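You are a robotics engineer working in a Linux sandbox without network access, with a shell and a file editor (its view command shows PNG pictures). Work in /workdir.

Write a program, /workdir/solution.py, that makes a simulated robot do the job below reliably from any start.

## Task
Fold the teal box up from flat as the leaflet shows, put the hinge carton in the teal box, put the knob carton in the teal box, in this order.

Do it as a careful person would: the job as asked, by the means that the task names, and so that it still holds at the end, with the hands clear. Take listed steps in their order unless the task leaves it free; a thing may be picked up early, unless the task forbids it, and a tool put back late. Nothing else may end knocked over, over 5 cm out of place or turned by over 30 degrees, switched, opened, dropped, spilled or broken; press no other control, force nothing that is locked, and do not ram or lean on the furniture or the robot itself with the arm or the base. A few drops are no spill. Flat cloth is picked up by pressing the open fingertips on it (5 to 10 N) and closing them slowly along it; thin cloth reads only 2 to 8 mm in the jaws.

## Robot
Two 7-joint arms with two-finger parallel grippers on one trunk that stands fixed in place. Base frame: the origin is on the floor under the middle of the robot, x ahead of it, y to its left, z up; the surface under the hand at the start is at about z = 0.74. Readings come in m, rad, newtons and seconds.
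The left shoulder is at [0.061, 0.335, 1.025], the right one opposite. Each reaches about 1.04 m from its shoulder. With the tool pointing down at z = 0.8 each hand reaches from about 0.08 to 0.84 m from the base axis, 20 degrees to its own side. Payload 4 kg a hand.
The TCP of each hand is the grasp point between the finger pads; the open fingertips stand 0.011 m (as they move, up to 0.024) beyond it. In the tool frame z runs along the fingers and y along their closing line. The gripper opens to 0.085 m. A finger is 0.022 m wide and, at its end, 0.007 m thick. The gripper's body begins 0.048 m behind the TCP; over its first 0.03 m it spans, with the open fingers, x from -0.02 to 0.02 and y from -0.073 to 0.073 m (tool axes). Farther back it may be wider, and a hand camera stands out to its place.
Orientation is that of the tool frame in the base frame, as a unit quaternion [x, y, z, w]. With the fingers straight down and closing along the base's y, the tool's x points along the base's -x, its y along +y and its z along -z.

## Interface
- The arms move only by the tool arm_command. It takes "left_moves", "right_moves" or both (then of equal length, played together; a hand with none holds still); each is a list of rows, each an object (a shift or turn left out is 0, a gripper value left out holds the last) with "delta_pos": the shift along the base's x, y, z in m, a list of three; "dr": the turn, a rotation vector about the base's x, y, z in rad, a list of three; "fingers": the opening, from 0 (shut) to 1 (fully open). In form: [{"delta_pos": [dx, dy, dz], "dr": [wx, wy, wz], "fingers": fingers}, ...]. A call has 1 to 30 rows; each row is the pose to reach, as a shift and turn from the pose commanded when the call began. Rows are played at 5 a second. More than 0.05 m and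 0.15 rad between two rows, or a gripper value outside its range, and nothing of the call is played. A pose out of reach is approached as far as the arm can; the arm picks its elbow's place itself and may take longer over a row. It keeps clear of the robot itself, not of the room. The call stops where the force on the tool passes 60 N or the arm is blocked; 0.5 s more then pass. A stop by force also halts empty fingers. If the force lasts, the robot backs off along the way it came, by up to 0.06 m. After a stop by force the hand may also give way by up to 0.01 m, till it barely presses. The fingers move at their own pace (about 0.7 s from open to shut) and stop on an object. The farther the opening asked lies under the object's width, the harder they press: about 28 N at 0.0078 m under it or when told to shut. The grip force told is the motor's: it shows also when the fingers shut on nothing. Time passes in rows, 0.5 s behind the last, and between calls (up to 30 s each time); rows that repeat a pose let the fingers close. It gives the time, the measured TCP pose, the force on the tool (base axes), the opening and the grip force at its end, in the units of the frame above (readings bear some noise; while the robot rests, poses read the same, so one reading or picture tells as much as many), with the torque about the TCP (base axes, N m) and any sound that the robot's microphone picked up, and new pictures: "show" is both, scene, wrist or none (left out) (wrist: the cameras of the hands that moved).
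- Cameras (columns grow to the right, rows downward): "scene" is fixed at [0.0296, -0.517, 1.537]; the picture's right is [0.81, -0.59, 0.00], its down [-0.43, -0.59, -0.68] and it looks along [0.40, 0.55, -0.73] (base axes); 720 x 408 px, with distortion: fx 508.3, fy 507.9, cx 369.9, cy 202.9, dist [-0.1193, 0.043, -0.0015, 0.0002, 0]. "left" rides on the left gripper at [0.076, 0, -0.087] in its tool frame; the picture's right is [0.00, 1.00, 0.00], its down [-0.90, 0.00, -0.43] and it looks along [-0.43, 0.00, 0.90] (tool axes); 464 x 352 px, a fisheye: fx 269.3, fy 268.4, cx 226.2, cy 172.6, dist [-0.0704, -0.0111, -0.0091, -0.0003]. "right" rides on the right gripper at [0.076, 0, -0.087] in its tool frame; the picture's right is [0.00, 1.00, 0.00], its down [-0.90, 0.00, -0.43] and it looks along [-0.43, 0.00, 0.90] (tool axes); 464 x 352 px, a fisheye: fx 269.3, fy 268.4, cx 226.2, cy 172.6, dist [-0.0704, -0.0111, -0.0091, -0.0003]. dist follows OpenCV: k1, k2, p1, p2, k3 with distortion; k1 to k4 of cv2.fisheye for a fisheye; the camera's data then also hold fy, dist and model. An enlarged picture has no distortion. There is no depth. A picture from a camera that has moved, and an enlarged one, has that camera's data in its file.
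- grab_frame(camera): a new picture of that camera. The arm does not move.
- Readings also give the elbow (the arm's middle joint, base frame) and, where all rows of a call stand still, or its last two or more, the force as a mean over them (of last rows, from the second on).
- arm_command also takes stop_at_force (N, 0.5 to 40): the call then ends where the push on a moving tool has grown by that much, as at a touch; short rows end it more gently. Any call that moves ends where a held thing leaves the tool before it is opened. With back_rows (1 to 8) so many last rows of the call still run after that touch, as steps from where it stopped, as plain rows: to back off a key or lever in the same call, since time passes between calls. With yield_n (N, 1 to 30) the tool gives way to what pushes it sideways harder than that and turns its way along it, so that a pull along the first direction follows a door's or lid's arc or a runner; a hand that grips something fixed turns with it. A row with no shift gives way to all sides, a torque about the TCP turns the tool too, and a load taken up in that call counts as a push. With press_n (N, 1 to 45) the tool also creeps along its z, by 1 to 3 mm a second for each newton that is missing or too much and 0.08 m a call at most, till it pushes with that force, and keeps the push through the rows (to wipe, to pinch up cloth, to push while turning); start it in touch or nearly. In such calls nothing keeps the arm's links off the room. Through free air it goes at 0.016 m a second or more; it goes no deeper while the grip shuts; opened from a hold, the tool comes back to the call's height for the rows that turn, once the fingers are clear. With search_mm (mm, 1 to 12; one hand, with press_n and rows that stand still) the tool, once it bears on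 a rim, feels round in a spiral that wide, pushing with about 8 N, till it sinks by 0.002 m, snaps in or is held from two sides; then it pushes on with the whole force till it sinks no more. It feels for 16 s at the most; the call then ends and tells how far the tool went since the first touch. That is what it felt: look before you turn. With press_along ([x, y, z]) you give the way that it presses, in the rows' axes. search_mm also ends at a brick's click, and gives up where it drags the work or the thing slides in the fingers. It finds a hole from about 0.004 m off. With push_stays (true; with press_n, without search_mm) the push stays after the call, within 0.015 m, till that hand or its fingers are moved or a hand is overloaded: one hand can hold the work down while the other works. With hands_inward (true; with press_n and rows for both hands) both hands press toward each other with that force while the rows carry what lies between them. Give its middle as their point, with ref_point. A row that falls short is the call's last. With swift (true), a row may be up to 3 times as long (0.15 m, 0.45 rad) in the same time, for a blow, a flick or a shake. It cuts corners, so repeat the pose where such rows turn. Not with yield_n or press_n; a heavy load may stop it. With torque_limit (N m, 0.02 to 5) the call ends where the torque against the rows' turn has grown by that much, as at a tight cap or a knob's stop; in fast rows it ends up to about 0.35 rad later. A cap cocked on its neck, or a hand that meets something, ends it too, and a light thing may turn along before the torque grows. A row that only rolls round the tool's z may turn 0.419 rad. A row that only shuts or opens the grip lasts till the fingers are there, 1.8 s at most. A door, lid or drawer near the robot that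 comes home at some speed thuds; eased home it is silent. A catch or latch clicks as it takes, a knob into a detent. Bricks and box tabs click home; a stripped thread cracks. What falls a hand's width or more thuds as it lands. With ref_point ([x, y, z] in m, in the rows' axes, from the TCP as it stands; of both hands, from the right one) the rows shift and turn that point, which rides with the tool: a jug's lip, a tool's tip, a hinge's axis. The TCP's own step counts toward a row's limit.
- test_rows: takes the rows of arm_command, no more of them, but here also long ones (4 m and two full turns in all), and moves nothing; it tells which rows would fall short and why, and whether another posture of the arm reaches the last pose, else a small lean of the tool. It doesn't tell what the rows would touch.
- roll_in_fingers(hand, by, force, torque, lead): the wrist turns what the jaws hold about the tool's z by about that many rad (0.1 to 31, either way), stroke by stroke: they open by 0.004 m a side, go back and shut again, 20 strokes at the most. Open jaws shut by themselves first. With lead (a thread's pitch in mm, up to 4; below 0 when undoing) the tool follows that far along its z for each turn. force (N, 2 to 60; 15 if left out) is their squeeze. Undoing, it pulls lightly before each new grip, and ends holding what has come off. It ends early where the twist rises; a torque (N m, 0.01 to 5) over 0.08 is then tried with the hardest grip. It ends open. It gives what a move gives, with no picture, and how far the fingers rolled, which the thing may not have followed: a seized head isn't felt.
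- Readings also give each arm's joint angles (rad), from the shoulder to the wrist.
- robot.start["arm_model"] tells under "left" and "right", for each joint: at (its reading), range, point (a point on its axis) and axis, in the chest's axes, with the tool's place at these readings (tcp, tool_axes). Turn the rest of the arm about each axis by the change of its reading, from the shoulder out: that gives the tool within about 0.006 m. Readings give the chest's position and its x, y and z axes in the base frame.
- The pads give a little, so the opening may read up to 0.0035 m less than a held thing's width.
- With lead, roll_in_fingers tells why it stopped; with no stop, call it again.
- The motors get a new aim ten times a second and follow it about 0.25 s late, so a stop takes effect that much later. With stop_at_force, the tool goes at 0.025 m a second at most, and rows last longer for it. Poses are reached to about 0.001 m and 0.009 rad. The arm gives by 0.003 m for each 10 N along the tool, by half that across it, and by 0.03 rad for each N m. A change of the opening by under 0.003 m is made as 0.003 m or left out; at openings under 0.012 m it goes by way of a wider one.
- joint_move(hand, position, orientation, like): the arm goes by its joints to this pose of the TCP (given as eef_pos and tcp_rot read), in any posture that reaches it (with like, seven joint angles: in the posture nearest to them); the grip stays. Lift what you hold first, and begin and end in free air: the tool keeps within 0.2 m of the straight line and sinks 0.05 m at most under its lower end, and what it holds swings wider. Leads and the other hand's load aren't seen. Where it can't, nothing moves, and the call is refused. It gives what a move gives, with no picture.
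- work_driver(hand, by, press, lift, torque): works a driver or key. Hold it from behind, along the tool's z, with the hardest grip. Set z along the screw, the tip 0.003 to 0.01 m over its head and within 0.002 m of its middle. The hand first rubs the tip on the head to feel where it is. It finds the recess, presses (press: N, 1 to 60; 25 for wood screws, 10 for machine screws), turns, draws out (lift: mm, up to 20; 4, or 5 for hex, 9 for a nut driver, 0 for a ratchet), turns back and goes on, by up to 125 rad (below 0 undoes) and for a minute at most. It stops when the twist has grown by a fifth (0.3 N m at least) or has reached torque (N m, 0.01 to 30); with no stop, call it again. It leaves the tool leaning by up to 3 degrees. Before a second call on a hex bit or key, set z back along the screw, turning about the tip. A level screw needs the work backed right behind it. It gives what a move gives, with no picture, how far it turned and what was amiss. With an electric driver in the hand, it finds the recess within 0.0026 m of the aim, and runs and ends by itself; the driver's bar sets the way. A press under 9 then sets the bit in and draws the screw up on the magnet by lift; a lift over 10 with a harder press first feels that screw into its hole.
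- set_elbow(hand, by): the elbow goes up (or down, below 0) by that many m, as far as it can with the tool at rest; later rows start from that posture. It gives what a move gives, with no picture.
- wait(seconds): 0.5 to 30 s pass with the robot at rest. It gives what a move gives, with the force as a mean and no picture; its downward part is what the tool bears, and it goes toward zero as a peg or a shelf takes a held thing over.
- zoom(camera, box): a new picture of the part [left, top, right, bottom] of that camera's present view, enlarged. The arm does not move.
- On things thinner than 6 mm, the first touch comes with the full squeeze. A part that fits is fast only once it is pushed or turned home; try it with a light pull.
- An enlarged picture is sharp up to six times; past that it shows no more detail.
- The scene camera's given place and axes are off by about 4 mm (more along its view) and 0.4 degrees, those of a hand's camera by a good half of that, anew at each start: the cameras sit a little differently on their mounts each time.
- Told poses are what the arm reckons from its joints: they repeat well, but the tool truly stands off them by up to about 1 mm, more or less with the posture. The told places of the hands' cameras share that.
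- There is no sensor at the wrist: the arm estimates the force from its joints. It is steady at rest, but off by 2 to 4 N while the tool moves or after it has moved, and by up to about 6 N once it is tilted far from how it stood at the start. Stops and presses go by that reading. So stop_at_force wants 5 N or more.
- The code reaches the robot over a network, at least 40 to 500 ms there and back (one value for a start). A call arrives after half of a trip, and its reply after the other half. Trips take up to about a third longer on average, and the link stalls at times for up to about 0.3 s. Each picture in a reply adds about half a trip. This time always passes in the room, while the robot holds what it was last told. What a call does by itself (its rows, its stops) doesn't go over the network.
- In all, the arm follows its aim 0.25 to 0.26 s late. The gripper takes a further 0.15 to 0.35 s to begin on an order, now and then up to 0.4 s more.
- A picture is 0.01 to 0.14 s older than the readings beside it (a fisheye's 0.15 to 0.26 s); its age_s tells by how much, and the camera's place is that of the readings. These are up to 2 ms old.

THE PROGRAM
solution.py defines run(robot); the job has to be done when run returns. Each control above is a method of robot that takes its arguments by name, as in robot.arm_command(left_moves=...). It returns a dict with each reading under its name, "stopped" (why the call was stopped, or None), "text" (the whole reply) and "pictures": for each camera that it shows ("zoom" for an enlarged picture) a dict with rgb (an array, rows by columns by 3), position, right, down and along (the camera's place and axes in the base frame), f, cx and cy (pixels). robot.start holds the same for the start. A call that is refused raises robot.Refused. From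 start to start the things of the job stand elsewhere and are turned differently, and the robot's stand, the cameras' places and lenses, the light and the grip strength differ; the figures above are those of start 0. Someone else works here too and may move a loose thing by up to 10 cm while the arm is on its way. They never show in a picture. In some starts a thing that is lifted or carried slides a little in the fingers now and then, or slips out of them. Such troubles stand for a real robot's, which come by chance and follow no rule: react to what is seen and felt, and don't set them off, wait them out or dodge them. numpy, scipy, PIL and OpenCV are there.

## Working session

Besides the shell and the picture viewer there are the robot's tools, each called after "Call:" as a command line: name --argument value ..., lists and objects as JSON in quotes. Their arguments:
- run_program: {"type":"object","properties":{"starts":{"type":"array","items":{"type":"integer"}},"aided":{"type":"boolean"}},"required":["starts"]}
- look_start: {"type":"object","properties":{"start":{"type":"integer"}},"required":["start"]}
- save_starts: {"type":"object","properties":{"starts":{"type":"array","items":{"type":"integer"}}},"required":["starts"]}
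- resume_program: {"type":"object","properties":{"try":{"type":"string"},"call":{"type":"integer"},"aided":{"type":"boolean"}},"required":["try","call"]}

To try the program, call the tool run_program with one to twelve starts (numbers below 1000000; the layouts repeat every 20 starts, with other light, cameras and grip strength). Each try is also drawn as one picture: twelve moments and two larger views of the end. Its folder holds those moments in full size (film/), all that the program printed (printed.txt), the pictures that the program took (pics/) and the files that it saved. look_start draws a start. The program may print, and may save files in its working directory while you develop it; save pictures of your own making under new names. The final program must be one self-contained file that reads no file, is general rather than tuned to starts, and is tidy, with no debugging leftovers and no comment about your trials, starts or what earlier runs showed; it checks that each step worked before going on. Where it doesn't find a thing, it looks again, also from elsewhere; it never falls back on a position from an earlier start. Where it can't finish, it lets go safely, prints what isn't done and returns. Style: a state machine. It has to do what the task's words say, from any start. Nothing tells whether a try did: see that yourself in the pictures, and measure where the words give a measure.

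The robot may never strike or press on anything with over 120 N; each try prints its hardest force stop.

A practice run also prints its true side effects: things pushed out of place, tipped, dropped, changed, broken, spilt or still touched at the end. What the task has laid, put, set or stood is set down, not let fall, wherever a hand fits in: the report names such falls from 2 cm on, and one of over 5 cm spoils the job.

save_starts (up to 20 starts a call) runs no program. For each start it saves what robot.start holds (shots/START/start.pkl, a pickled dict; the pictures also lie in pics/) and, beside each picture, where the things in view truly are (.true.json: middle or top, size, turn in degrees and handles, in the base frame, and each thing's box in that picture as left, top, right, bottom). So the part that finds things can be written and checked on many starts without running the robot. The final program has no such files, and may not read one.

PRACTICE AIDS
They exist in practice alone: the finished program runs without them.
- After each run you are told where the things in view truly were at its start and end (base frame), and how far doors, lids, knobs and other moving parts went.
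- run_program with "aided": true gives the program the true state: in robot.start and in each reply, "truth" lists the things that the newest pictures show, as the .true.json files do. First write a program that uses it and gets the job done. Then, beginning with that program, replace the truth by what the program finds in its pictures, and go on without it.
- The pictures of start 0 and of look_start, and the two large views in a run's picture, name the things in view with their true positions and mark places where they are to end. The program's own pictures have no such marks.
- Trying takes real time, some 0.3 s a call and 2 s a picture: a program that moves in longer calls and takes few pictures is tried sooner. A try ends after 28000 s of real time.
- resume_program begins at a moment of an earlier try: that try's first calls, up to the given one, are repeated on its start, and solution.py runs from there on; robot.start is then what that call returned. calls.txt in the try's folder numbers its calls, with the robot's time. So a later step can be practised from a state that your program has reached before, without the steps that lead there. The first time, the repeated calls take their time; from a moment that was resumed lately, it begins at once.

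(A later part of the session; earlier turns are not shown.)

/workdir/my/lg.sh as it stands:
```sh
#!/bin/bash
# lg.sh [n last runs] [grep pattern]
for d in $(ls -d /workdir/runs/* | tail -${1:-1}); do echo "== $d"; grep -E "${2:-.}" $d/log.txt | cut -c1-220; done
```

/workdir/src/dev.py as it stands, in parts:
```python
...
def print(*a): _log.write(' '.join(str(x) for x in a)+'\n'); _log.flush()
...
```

Call:
run_program --starts '[0,3,7,9]' --aided true

```text
start 0: the program ran to its end; ended at 263 s after 139 calls; force stops 1, the hardest at 60 N; side effects: kit box right side is still touched; kit box right roll is still touched; kit box right inner is still touched; picture: runs/037_start0/film.png
truly, at the start (base frame, m): teal box middle [0.465, -0.081, 0.741], turned 47.0 degrees; hinge carton middle [0.482, 0.276, 0.754], turned 142.0 degrees; teal box inside top [0.462, -0.079, 0.743], turned 47.0 degrees; knob carton middle [0.379, -0.346, 0.754], turned -152.0 degrees; teal box left front ear middle [0.444, -0.246, 0.741], turned to 0.0 degrees (shut 90.0, open 0.0); teal box left wall top middle [0.346, -0.209, 0.741], turned to 0.0 degrees (shut 90.0, open 0.0); teal box left outer wall middle [0.37, -0.184, 0.741], turned to 0.0 degrees (shut 90.0, open 0.0); teal box left inner wall middle [0.323, -0.234, 0.741], turned to 0.0 degrees (shut 90.0, open 0.0); teal box right back ear middle [0.486, 0.083, 0.741], turned to 0.0 degrees (shut 90.0, open 0.0); teal box front wall middle [0.537, -0.148, 0.741], turned to 0.0 degrees (shut 90.0, open 0.0); teal box back wall middle [0.393, -0.014, 0.741], turned to 0.0 degrees (shut 90.0, open 0.0); teal box right outer wall middle [0.561, 0.021, 0.741], turned to 0.0 degrees (shut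 90.0, open 0.0); teal box right wall top middle [0.584, 0.047, 0.741], turned to 0.0 degrees (shut 90.0, open 0.0); teal box right inner wall middle [0.608, 0.072, 0.741], turned to 0.0 degrees (shut 90.0, open 0.0); teal box left back ear middle [0.302, -0.114, 0.741], turned to 0.0 degrees (shut 90.0, open 0.0); teal box right front ear middle [0.628, -0.049, 0.741], turned to 0.0 degrees (shut 90.0, open 0.0)
truly, at the end (base frame, m): teal box middle [0.468, -0.086, 0.742], turned 49.0 degrees; hinge carton middle [0.482, 0.276, 0.754], turned 142.0 degrees; teal box inside top [0.465, -0.083, 0.743], turned 49.0 degrees; knob carton middle [0.379, -0.346, 0.754], turned -152.0 degrees; teal box right inner wall middle [0.535, -0.008, 0.773], turned to 86.2 degrees (shut 90.0, open 0.0); teal box right outer wall middle [0.539, -0.003, 0.773], turned to 89.6 degrees (shut 90.0, open 0.0); teal box right front ear middle [0.565, -0.03, 0.773], turned to 89.6 degrees (shut 90.0, open 0.0); teal box right wall top middle [0.537, -0.006, 0.804], turned to 94.2 degrees (shut 90.0, open 0.0); teal box right back ear middle [0.508, 0.019, 0.773], turned to 89.6 degrees (shut 90.0, open 0.0); teal box front wall middle [0.52, -0.13, 0.774], turned to 87.8 degrees (shut 90.0, open 0.0); teal box back wall middle [0.417, -0.042, 0.773], turned to 87.7 degrees (shut 90.0, open 0.0); teal box left front ear middle [0.425, -0.196, 0.773], turned to 76.3 degrees (shut 90.0, open 0.0); teal box left back ear middle [0.368, -0.144, 0.773], turned to 82.3 degrees (shut 90.0, open 0.0); leaflet middle [0.781, 0.004, 0.873], turned -92.0 degrees; teal box left wall top middle [0.355, -0.219, 0.742], turned to 0.0 degrees (shut 90.0, open 0.0); teal box left outer wall middle [0.377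, -0.192, 0.742], turned to 0.3 degrees (shut 90.0, open 0.0)
truly, parts that move: teal box left front ear turns from 90 (shut) to 0 (open) degrees: 0 at the start, -21.4 to 154.1 on the way, 76.3 at the end; teal box left wall top turns from 90 (shut) to 0 (open) degrees: 0 at the start, 0 to 0 on the way, 0 at the end; teal box left outer wall turns from 90 (shut) to 0 (open) degrees: 0 at the start, 0 to 0.3 on the way, 0.3 at the end; teal box left inner wall turns from 90 (shut) to 0 (open) degrees: 0 at the start, 0 to 0 on the way, -0 at the end; teal box right back ear turns from 90 (shut) to 0 (open) degrees: 0 at the start, -13.2 to 154.9 on the way, 89.6 at the end; teal box front wall turns from 90 (shut) to 0 (open) degrees: 0 at the start, 0 to 144.1 on the way, 87.8 at the end; teal box back wall turns from 90 (shut) to 0 (open) degrees: 0 at the start, 0 to 141.2 on the way, 87.7 at the end; teal box right outer wall turns from 90 (shut) to 0 (open) degrees: 0 at the start, 0 to 90.9 on the way, 89.6 at the end

start 3: the program ran to its end; ended at 357 s after 195 calls; force stops 0; side effects: none; picture: runs/037_start3/film.png
truly, at the start (base frame, m): teal box middle [0.482, -0.005, 0.741], turned 119.0 degrees; hinge carton middle [0.605, 0.299, 0.754], turned -170.0 degrees; teal box inside top [0.479, -0.007, 0.743], turned 119.0 degrees; knob carton middle [0.38, -0.31, 0.754], turned -123.0 degrees; teal box right front ear middle [0.502, 0.16, 0.741], turned to 0.0 degrees (shut 90.0, open 0.0); teal box left back ear middle [0.463, -0.17, 0.741], turned to 0.0 degrees (shut 90.0, open 0.0); teal box left wall top middle [0.567, -0.158, 0.741], turned to 0.0 degrees (shut 90.0, open 0.0); teal box left inner wall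 middle [0.584, -0.188, 0.741], turned to 0.0 degrees (shut 90.0, open 0.0); teal box left outer wall middle [0.55, -0.128, 0.741], turned to 0.0 degrees (shut 90.0, open 0.0); teal box right outer wall middle [0.414, 0.117, 0.741], turned to 0.0 degrees (shut 90.0, open 0.0); teal box right wall top middle [0.398, 0.148, 0.741], turned to 0.0 degrees (shut 90.0, open 0.0); teal box front wall middle [0.568, 0.042, 0.741], turned to 0.0 degrees (shut 90.0, open 0.0); teal box right inner wall middle [0.381, 0.178, 0.741], turned to 0.0 degrees (shut 90.0, open 0.0); teal box left front ear middle [0.632, -0.076, 0.741], turned to 0.0 degrees (shut 90.0, open 0.0); teal box back wall middle [0.396, -0.053, 0.741], turned to 0.0 degrees (shut 90.0, open 0.0); teal box right back ear middle [0.332, 0.066, 0.741], turned to 0.0 degrees (shut 90.0, open 0.0)
truly, at the end (base frame, m): teal box middle [0.498, -0.004, 0.741], turned 120.0 degrees; hinge carton middle [0.605, 0.299, 0.754], turned -170.0 degrees; teal box inside top [0.494, -0.006, 0.743], turned 120.0 degrees; knob carton middle [0.38, -0.31, 0.754], turned -123.0 degrees; teal box left wall top middle [0.551, -0.095, 0.804], turned to 90.8 degrees (shut 90.0, open 0.0); teal box right wall top middle [0.445, 0.087, 0.805], turned to 88.7 degrees (shut 90.0, open 0.0); teal box left outer wall middle [0.552, -0.098, 0.773], turned to 89.6 degrees (shut 90.0, open 0.0); teal box right outer wall middle [0.443, 0.09, 0.773], turned to 89.6 degrees (shut 90.0, open 0.0); teal box right inner wall middle [0.447, 0.084, 0.774], turned to 90.6 degrees (shut 90.0, open 0.0); teal box left inner wall middle [0.549, -0.091, 0.773], turned to 88.6 degrees (shut 90.0, open 0.0); teal box left back ear middle [0.519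, -0.113, 0.772], turned to 89.6 degrees (shut 90.0, open 0.0); teal box right back ear middle [0.413, 0.068, 0.772], turned to 89.6 degrees (shut 90.0, open 0.0); teal box back wall middle [0.44, -0.037, 0.773], turned to 89.3 degrees (shut 90.0, open 0.0); teal box front wall middle [0.555, 0.03, 0.773], turned to 89.3 degrees (shut 90.0, open 0.0); leaflet middle [0.798, 0.02, 0.873], turned -102.0 degrees
truly, parts that move: teal box right front ear turns from 90 (shut) to 0 (open) degrees: 0 at the start, -16.2 to 151.7 on the way, 89.6 at the end; teal box left back ear turns from 90 (shut) to 0 (open) degrees: 0 at the start, -12.6 to 162.1 on the way, 89.6 at the end; teal box left wall top turns from 90 (shut) to 0 (open) degrees: 0 at the start, 0 to 91.9 on the way, 90.8 at the end; teal box left inner wall turns from 90 (shut) to 0 (open) degrees: 0 at the start, 0 to 131.4 on the way, 88.6 at the end; teal box left outer wall turns from 90 (shut) to 0 (open) degrees: 0 at the start, -0.1 to 90.5 on the way, 89.6 at the end; teal box right outer wall turns from 90 (shut) to 0 (open) degrees: 0 at the start, 0 to 90.5 on the way, 89.6 at the end; teal box right wall top turns from 90 (shut) to 0 (open) degrees: 0 at the start, 0 to 89.9 on the way, 88.7 at the end; teal box front wall turns from 90 (shut) to 0 (open) degrees: 0 at the start, 0 to 142.2 on the way, 89.3 at the end

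start 7: the program ran to its end; ended at 144 s after 68 calls; force stops 0; side effects: kit box is still touched; picture: runs/037_start7/film.png
truly, at the start (base frame, m): teal box middle [0.575, -0.023, 0.741], turned 64.0 degrees; hinge carton middle [0.582, 0.307, 0.754], turned -123.0 degrees; teal box inside top [0.572, -0.021, 0.743], turned 64.0 degrees; knob carton middle [0.457, -0.455, 0.754], turned 162.0 degrees; teal box left front ear middle [0.604, -0.187, 0.741], turned to 0.0 degrees (shut 90.0, open 0.0); teal box left inner wall middle [0.484, -0.211, 0.741], turned to 0.0 degrees (shut 90.0, open 0.0); teal box left wall top middle [0.499, -0.18, 0.741], turned to 0.0 degrees (shut 90.0, open 0.0); teal box left outer wall middle [0.514, -0.149, 0.741], turned to 0.0 degrees (shut 90.0, open 0.0); teal box left back ear middle [0.429, -0.102, 0.741], turned to 0.0 degrees (shut 90.0, open 0.0); teal box back wall middle [0.487, 0.02, 0.741], turned to 0.0 degrees (shut 90.0, open 0.0); teal box right back ear middle [0.547, 0.14, 0.741], turned to 0.0 degrees (shut 90.0, open 0.0); teal box front wall middle [0.664, -0.066, 0.741], turned to 0.0 degrees (shut 90.0, open 0.0); leaflet middle [0.859, -0.151, 0.873], turned -104.0 degrees; teal box right outer wall middle [0.636, 0.103, 0.741], turned to 0.0 degrees (shut 90.0, open 0.0); teal box right wall top middle [0.651, 0.134, 0.741], turned to 0.0 degrees (shut 90.0, open 0.0); teal box right inner wall middle [0.666, 0.165, 0.741], turned to 0.0 degrees (shut 90.0, open 0.0)
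truly, at the end (base frame, m): teal box middle [0.58, -0.027, 0.741], turned 61.0 degrees; hinge carton middle [0.582, 0.307, 0.754], turned -123.0 degrees; teal box inside top [0.577, -0.025, 0.743], turned 61.0 degrees; knob carton middle [0.457, -0.455, 0.754], turned 162.0 degrees; teal box front wall middle [0.642, -0.062, 0.773], turned to 82.2 degrees (shut 90.0, open 0.0); teal box left outer wall middle [0.511, -0.149, 0.742], turned to 0.0 degrees (shut 90.0, open 0.0); teal box back wall middle [0.515, 0.01, 0.772], turned to 75.1 degrees (shut 90.0, open 0.0); teal box left front ear middle [0.577, -0.18, 0.771], turned to -4.2 degrees (shut 90.0, open 0.0); teal box left back ear middle [0.449, -0.107, 0.771], turned to -0.8 degrees (shut 90.0, open 0.0); teal box right front ear middle [0.71, 0.055, 0.771], turned to -4.2 degrees (shut 90.0, open 0.0); teal box left wall top middle [0.494, -0.179, 0.742], turned to -0.0 degrees (shut 90.0, open 0.0); teal box left inner wall middle [0.477, -0.209, 0.742], turned to -0.0 degrees (shut 90.0, open 0.0); teal box right outer wall middle [0.649, 0.095, 0.742], turned to 0.0 degrees (shut 90.0, open 0.0); teal box right back ear middle [0.594, 0.09, 0.778], turned to 83.9 degrees (shut 90.0, open 0.0); teal box right wall top middle [0.666, 0.125, 0.742], turned to 0.0 degrees (shut 90.0, open 0.0); teal box right inner wall middle [0.683, 0.155, 0.742], turned to 0.0 degrees (shut 90.0, open 0.0)
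truly, parts that move: teal box left front ear turns from 90 (shut) to 0 (open) degrees: 0 at the start, -16.1 to 0 on the way, -4.2 at the end; teal box left inner wall turns from 90 (shut) to 0 (open) degrees: 0 at the start, 0 to 0 on the way, -0 at the end; teal box left wall top turns from 90 (shut) to 0 (open) degrees: 0 at the start, 0 to 0 on the way, -0 at the end; teal box left outer wall turns from 90 (shut) to 0 (open) degrees: 0 at the start, 0 to 0.1 on the way, 0 at the end; teal box left back ear turns from 90 (shut) to 0 (open) degrees: 0 at the start, -14.1 to 0 on the way, -0.8 at the end; teal box back wall turns from 90 (shut) to 0 (open) degrees: 0 at the start, 0 to 141.6 on the way, 75.1 at the end; teal box right back ear turns from 90 (shut) to 0 (open) degrees: 0 at the start, -14.1 to 162.3 on the way, 83.9 at the end; teal box front wall turns from 90 (shut) to 0 (open) degrees: 0 at the start, 0 to 142.2 on the way, 82.2 at the end

start 9: the program ran to its end; ended at 182 s after 85 calls; force stops 0; side effects: kit box is still touched; picture: runs/037_start9/film.png
truly, at the start (base frame, m): teal box middle [0.376, -0.121, 0.741], turned -130.0 degrees; hinge carton middle [0.273, 0.245, 0.754], turned 158.0 degrees; teal box inside top [0.379, -0.123, 0.743], turned -130.0 degrees; knob carton middle [0.554, -0.412, 0.754], turned 138.0 degrees; teal box right back ear middle [0.363, -0.286, 0.741], turned to 0.0 degrees (shut 90.0, open 0.0); teal box left front ear middle [0.389, 0.045, 0.741], turned to 0.0 degrees (shut 90.0, open 0.0); teal box back wall middle [0.451, -0.184, 0.741], turned to 0.0 degrees (shut 90.0, open 0.0); teal box left outer wall middle [0.467, -0.014, 0.741], turned to 0.0 degrees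 (shut 90.0, open 0.0); teal box front wall middle [0.301, -0.057, 0.741], turned to 0.0 degrees (shut 90.0, open 0.0); teal box left wall top middle [0.489, 0.013, 0.741], turned to 0.0 degrees (shut 90.0, open 0.0); teal box left inner wall middle [0.511, 0.039, 0.741], turned to 0.0 degrees (shut 90.0, open 0.0); teal box left back ear middle [0.537, -0.08, 0.741], turned to 0.0 degrees (shut 90.0, open 0.0); teal box right outer wall middle [0.286, -0.228, 0.741], turned to 0.0 degrees (shut 90.0, open 0.0); teal box right wall top middle [0.264, -0.254, 0.741], turned to 0.0 degrees (shut 90.0, open 0.0); leaflet middle [0.722, -0.061, 0.873], turned -82.0 degrees; teal box right inner wall middle [0.241, -0.281, 0.741], turned to 0.0 degrees (shut 90.0, open 0.0)
truly, at the end (base frame, m): teal box middle [0.38, -0.123, 0.741], turned -128.0 degrees; hinge carton middle [0.273, 0.245, 0.754], turned 158.0 degrees; teal box inside top [0.383, -0.125, 0.743], turned -128.0 degrees; knob carton middle [0.554, -0.412, 0.754], turned 138.0 degrees; teal box right front ear middle [0.238, -0.182, 0.771], turned to -0.7 degrees (shut 90.0, open 0.0); teal box left back ear middle [0.483, -0.064, 0.778], turned to 80.7 degrees (shut 90.0, open 0.0); teal box left front ear middle [0.412, -0.009, 0.778], turned to 82.1 degrees (shut 90.0, open 0.0); teal box back wall middle [0.437, -0.168, 0.772], turned to 77.2 degrees (shut 90.0, open 0.0); teal box left outer wall middle [0.467, -0.013, 0.741], turned to 0.0 degrees (shut 90.0, open 0.0); teal box front wall middle [0.322, -0.076, 0.772], turned to 76.1 degrees (shut 90.0, open 0.0); teal box right outer wall middle [0.292, -0.232, 0.742], turned to 0.1 degrees (shut 90.0, open 0.0); teal box left wall top middle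 [0.488, 0.014, 0.742], turned to 0.0 degrees (shut 90.0, open 0.0); teal box right wall top middle [0.271, -0.259, 0.742], turned to -0.1 degrees (shut 90.0, open 0.0); teal box right inner wall middle [0.249, -0.286, 0.742], turned to -0.1 degrees (shut 90.0, open 0.0); teal box left inner wall middle [0.51, 0.041, 0.742], turned to 0.0 degrees (shut 90.0, open 0.0); teal box right back ear middle [0.357, -0.277, 0.77], turned to -10.1 degrees (shut 90.0, open 0.0)
truly, parts that move: teal box right back ear turns from 90 (shut) to 0 (open) degrees: 0 at the start, -23.8 to 0 on the way, -10.1 at the end; teal box left front ear turns from 90 (shut) to 0 (open) degrees: 0 at the start, -14.2 to 155.1 on the way, 82.1 at the end; teal box back wall turns from 90 (shut) to 0 (open) degrees: 0 at the start, 0 to 145 on the way, 77.2 at the end; teal box left outer wall turns from 90 (shut) to 0 (open) degrees: 0 at the start, 0 to 0.1 on the way, 0 at the end; teal box front wall turns from 90 (shut) to 0 (open) degrees: 0 at the start, 0 to 141.7 on the way, 76.1 at the end; teal box left wall top turns from 90 (shut) to 0 (open) degrees: 0 at the start, 0 to 0 on the way, 0 at the end; teal box left inner wall turns from 90 (shut) to 0 (open) degrees: 0 at the start, 0 to 0 on the way, 0 at the end; teal box left back ear turns from 90 (shut) to 0 (open) degrees: 0 at the start, -23.8 to 157.1 on the way, 80.7 at the end
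```

```bash
cd /workdir && my/lg.sh 4 | grep -v -E '> (up|light)|MARK|JM'
```

```text
== /workdir/runs/037_start0
  > LOOK flat #6 d0,0,-0.0 
depth=18.0 missing -4.4
  > LOOK bit #21 d3,1,-0.0  Fw=20
#25 l:40,19,2.8 e1,-1,13 F0,9,22 r:-40,-36,35.3 e0,-4,6 F-2,-9,11 c11
  > LOOK wall #33 d0,0,-0.0  Fw=85 LFe=-9 RFe=-9
depth=18.0 missing -0.8
  > LOOK bit #48 d-4,-3,-0.0  Fw=82 LFe=-9 Nw=16 RFe=-9
  > LOOK wall #60 d1,-3,1.0  Fw=82 LFe=-9 LNe=-1 Nw=83 RFe=-9 RNe=-1
  > LOOK ears #77 d-1,1,1.0  Fw=76 LFe=84 LNe=79 Nw=76 RFe=-9 RNe=-1
  > LOOK ears #93 d1,-3,1.0  Fw=77 LFe=84 LNe=79 Nw=74 RFe=78 RNe=84
depth=13.0 missing 0.9
  > LOOK endbit #107 d-1,1,-0.0  Fw=77 LFe=84 LNe=79 Liw=27 Nw=74 RFe=78 RNe=84
side -1
  > half d1,1,-0.0  Fw=77 LFe=93 LNe=92 Liw=98 Low=91 Lwt=13 Nw=74 RFe=78 RNe=84
  > pinched d1,1,-0.0  Fw=91 LFe=90 LNe=90 Liw=122 Low=90 Lwt=57 Nw=90 RFe=78 RNe=83
  > press gap 0.009 d2,1,-0.0  Fw=87 LFe=90 LNe=90 Liw=108 Low=90 Lwt=70 Nw=85 RFe=76 RNe=82
  > press gap 0.004 d2,1,-0.0  Fw=87 LFe=90 LNe=90 Liw=109 Low=90 Lwt=70 Nw=85 RFe=76 RNe=82
#139 l:104,-27,15.8 e0,-3,33 F-4,3,6 o9.6  heard: click, click stops so far: 1, the hardest at 60 N stopped in row 7 (left hand): the force on the tool passed its limit at 60 N (the readings are from after the 
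EXC Setback('stopped in row 7 (left hand): the force on the tool passed its limit at 60 N (the readings are from after the stop); the commanded pose is now the measured one') [('go', 529), ('roll_end', 505), ('press_home
== /workdir/runs/037_start3
  > LOOK flat #6 d0,0,-0.0 
depth=18.0 missing 0.1
  > LOOK bit #21 d-4,1,-0.0  Fw=19
#25 l:39,-36,36.5 e0,-4,7 F3,-2,9 r:-41,19,2.6 e-1,0,13 F-2,6,28 c11
  > LOOK wall #33 d-1,0,-0.0  Fw=84 LFe=-4 RFe=-4
depth=21.3 missing -0.1
  > LOOK bit #49 d4,-2,-0.0  Fw=83 LFe=-4 Nw=16 RFe=-4
#53 l:38,34,35.2 e-1,2,6 F2,6,12 r:-40,-22,2.6 e-1,-3,13 F-2,3,22 c11
  > LOOK wall #61 d-1,-3,-1.0  Fw=83 LFe=-4 LNe=-1 Nw=83 RFe=-4 RNe=-1
  > LOOK ears #77 d-1,-3,-1.0  Fw=78 LFe=77 LNe=85 Nw=75 RFe=-4 RNe=-1
  > LOOK ears #93 d0,-1,1.0  Fw=76 LFe=77 LNe=83 Nw=74 RFe=81 RNe=83
depth=17.2 missing -2.7
  > LOOK endbit #108 d-1,-3,1.0  Fw=76 LFe=77 LNe=83 Liw=29 Nw=74 RFe=81 RNe=82
side 1
  > half d-3,-2,1.0  Fw=76 LFe=89 LNe=90 Liw=100 Low=89 Lwt=10 Nw=74 RFe=81 RNe=82
  > pinched d-2,-2,-0.0  Fw=90 LFe=90 LNe=90 Liw=121 Low=90 Lwt=58 Nw=90 RFe=80 RNe=80
#132 l:104,23,17.3 e0,-1,10 F3,4,18 o9.9  heard: click, click
#133 l:104,22,16.6 e-1,-2,17 F1,3,1 o9.6  stopped in row 4 (left hand): the held thing left the tool; the commanded pose is now the measured one
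  > press gap 0.009 d-1,-3,1.0  Fw=88 LFe=90 LNe=90 Liw=91 Low=90 Lwt=90 Nw=90 RFe=79 RNe=80
  > LOOK end #146 d-2,-3,-0.0  Fw=88 LFe=90 LNe=90 Liw=91 Low=90 Lwt=89 Nw=90 RFe=79 RNe=80
depth=13.0 missing 0.8
  > LOOK endbit #160 d0,1,-0.0  Fw=88 LFe=90 LNe=90 Liw=91 Low=90 Lwt=89 Nw=90 RFe=79 RNe=80 Riw=28
side -1
#167 l:19,11,4.8 e-1,-1,15 F8,3,26 r:-88,-24,52.4 e-1,1,1 F1,0,2 o45.1 c11
  > half d0,-1,-0.0  Fw=87 LFe=90 LNe=90 Liw=91 Low=90 Lwt=89 Nw=88 RFe=90 RNe=90 Riw=99 Row=89 Rwt=12
  > pinched d-1,-2,-0.0  Fw=88 LFe=90 LNe=90 Liw=91 Low=90 Lwt=89 Nw=88 RFe=90 RNe=90 Riw=121 Row=90 Rwt=58
#180 r:-106,-25,17.8 e-1,-1,17 F0,0,3 o9.9  heard: click, click stopped in row 5 (right hand): the held thing left the tool; the commanded pose is now the measured one
#182 r:-105,-27,17.0 e-1,-3,20 F0,1,2 o9.9  stopped in row 4 (right hand): the held thing left the tool; the commanded pose is now the measured one
  > press gap 0.009 d-1,-2,1.0  Fw=89 LFe=90 LNe=90 Liw=91 Low=90 Lwt=89 Nw=89 RFe=90 RNe=90 Riw=88 Row=90 Rwt=92
  > LOOK end #195 d-2,-1,1.0  Fw=89 LFe=90 LNe=90 Liw=91 Low=90 Lwt=89 Nw=89 RFe=90 RNe=90 Riw=89 Row=90 Rwt=91
== /workdir/runs/037_start7
  > LOOK flat #6 d0,0,-0.0 
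depth=18.0 missing -1.8
  > LOOK bit #21 d2,2,-1.0  Fw=20
#25 l:39,19,2.6 e0,-1,13 F2,4,22 r:-41,-38,36.3 e-1,-6,7 F-2,-7,10 c11
  > LOOK wall #33 d0,0,0.0  Fw=84 LFe=-4 RFe=-4
depth=20.7 missing -0.3
  > LOOK bit #49 d-4,-2,0.0  Fw=82 LFe=-4 Nw=16 RFe=-4
  > LOOK wall #61 d0,-2,-1.0  Fw=82 LFe=-4 LNe=-1 Nw=84 RFe=-4 RNe=-1
#68 l:145,-78,119.1 e0,27,97 F-1,-2,2 r:-43,-2,3.2 e1,-2,9 F-4,1,17  left hand out of reach, approached as far as the arm can: row 4 (row 4: joint 7 at its end (1 is at the should
EXC Setback('a pose was out of reach') [('go', 525), ('fold_ear', 406), ('move', 134)]
== /workdir/runs/037_start9
  > LOOK flat #7 d0,0,-0.0 
depth=18.0 missing -4.1
  > LOOK bit #23 d5,2,-0.0  Fw=19
  > LOOK wall #36 d1,1,-0.0  Fw=86 LFe=-10 RFe=-10
depth=18.0 missing -1.1
  > LOOK bit #52 d-5,-3,-0.0  Fw=82 LFe=-10 Nw=16 RFe=-10
  > LOOK wall #65 d1,-3,1.0  Fw=82 LFe=-10 LNe=-1 Nw=84 RFe=-10 RNe=-1
  > LOOK ears #82 d-1,-1,1.0  Fw=77 LFe=81 LNe=82 Nw=76 RFe=-10 RNe=-1
#85 l:45,0,3.1 e0,-1,9 F0,5,17 r:-143,111,33.5 e2,0,11 F0,0,0  right hand out of reach, approached as far as the arm can: row 7 (row 7: joint 4 at its end (1 is at the shoul
EXC Setback('a pose was out of reach') [('go', 525), ('fold_ear', 406), ('move', 134)]
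```

```bash
cd /workdir && python3 - <<'E'
import pickle,numpy as np,re,glob
np.set_printoptions(precision=3,suppress=True,linewidth=160)
m=pickle.load(open('shots/0/start.pkl','rb'))['arm_model']
for h in m:
    print(h,'at',np.degrees(m[h]['at']).round(),'range',np.degrees(m[h]['range']).round().tolist())
    print(np.c_[m[h]['point'],m[h]['axis']])
for d in sorted(glob.glob('runs/037*'))+['runs/035_start13']:
    marks=[(int(x[1]),x[0]) for x in re.findall(r'LOOK (\w+) #(\d+)',open(d+'/log.txt').read())]+[(999,'last')]
    J=[(int(l.split()[0][1:]),[[int(x) for x in p.split()[-8:-1]] for p in l.split('|')]) for l in open(d+'/joints.txt')]
    print(d); a=0; o=[]
    for n,t in marks:
        q=np.array([j for k,j in J if a<k<=n]); a=n
        if len(q): o.append('%s L%d R%d'%(t,*q[:,:,6].max(0)))
    print('  ',' | '.join(o))
E
tail -3 runs/037_start7/joints.txt; tail -2 runs/037_start9/joints.txt
```

```text
left at [ 15.  21. -24.  77.   9.  83. 142.] range [[-175.0, 175.0], [-126.0, 126.0], [-175.0, 175.0], [2.0, 145.0], [-175.0, 175.0], [-117.0, 117.0], [-175.0, 175.0]]
[[ 0.06   0.33  -0.128  0.     0.    -1.   ]
 [ 0.061  0.335  0.     0.254  0.967  0.   ]
 [ 0.138  0.322  0.196  0.354 -0.093  0.93 ]
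 [ 0.208  0.297  0.393  0.599  0.787 -0.149]
 [ 0.367  0.164  0.369  0.78  -0.615 -0.117]
 [ 0.449  0.099  0.357  0.62   0.785  0.001]
 [ 0.449  0.099  0.189  0.     0.    -1.   ]]
right at [-44.  38. -86.  91.  38.  87. 137.] range [[-175.0, 175.0], [-126.0, 126.0], [-175.0, 175.0], [2.0, 145.0], [-175.0, 175.0], [-117.0, 117.0], [-175.0, 175.0]]
[[ 0.06  -0.33  -0.128  0.     0.     1.   ]
 [ 0.056 -0.334  0.     0.699  0.716  0.   ]
 [ 0.144 -0.428  0.167 -0.437  0.426 -0.792]
 [ 0.232 -0.514  0.337 -0.52   0.599  0.609]
 [ 0.38  -0.367  0.33  -0.725 -0.686  0.056]
 [ 0.457 -0.294  0.324 -0.687  0.726  0.   ]
 [ 0.457 -0.294  0.156 -0.    -0.     1.   ]]
runs/037_start0
   wall L156 R65 | last L87 R119
runs/037_start3
   wall L100 R149 | wall L80 R151 | end L113 R160 | end L105 R153
runs/037_start7
   wall L155 R100 | last L175 R90
runs/037_start9
   last L147 R4
runs/035_start13
   wall L135 R93 | end L139 R122
#25 -5 74 -65 69 48 64 155 E46,37,114 | -1 55 -44 83 40 47 100 E40,-34,126
#68 14 75 -72 18 68 98 175 E45,23,113 | -4 54 -42 98 49 28 90 E40,-36,127
#85 10 64 -54 86 40 48 147 E43,26,121 | -1 59 -85 144 73 63 4 E41,-35,124
```

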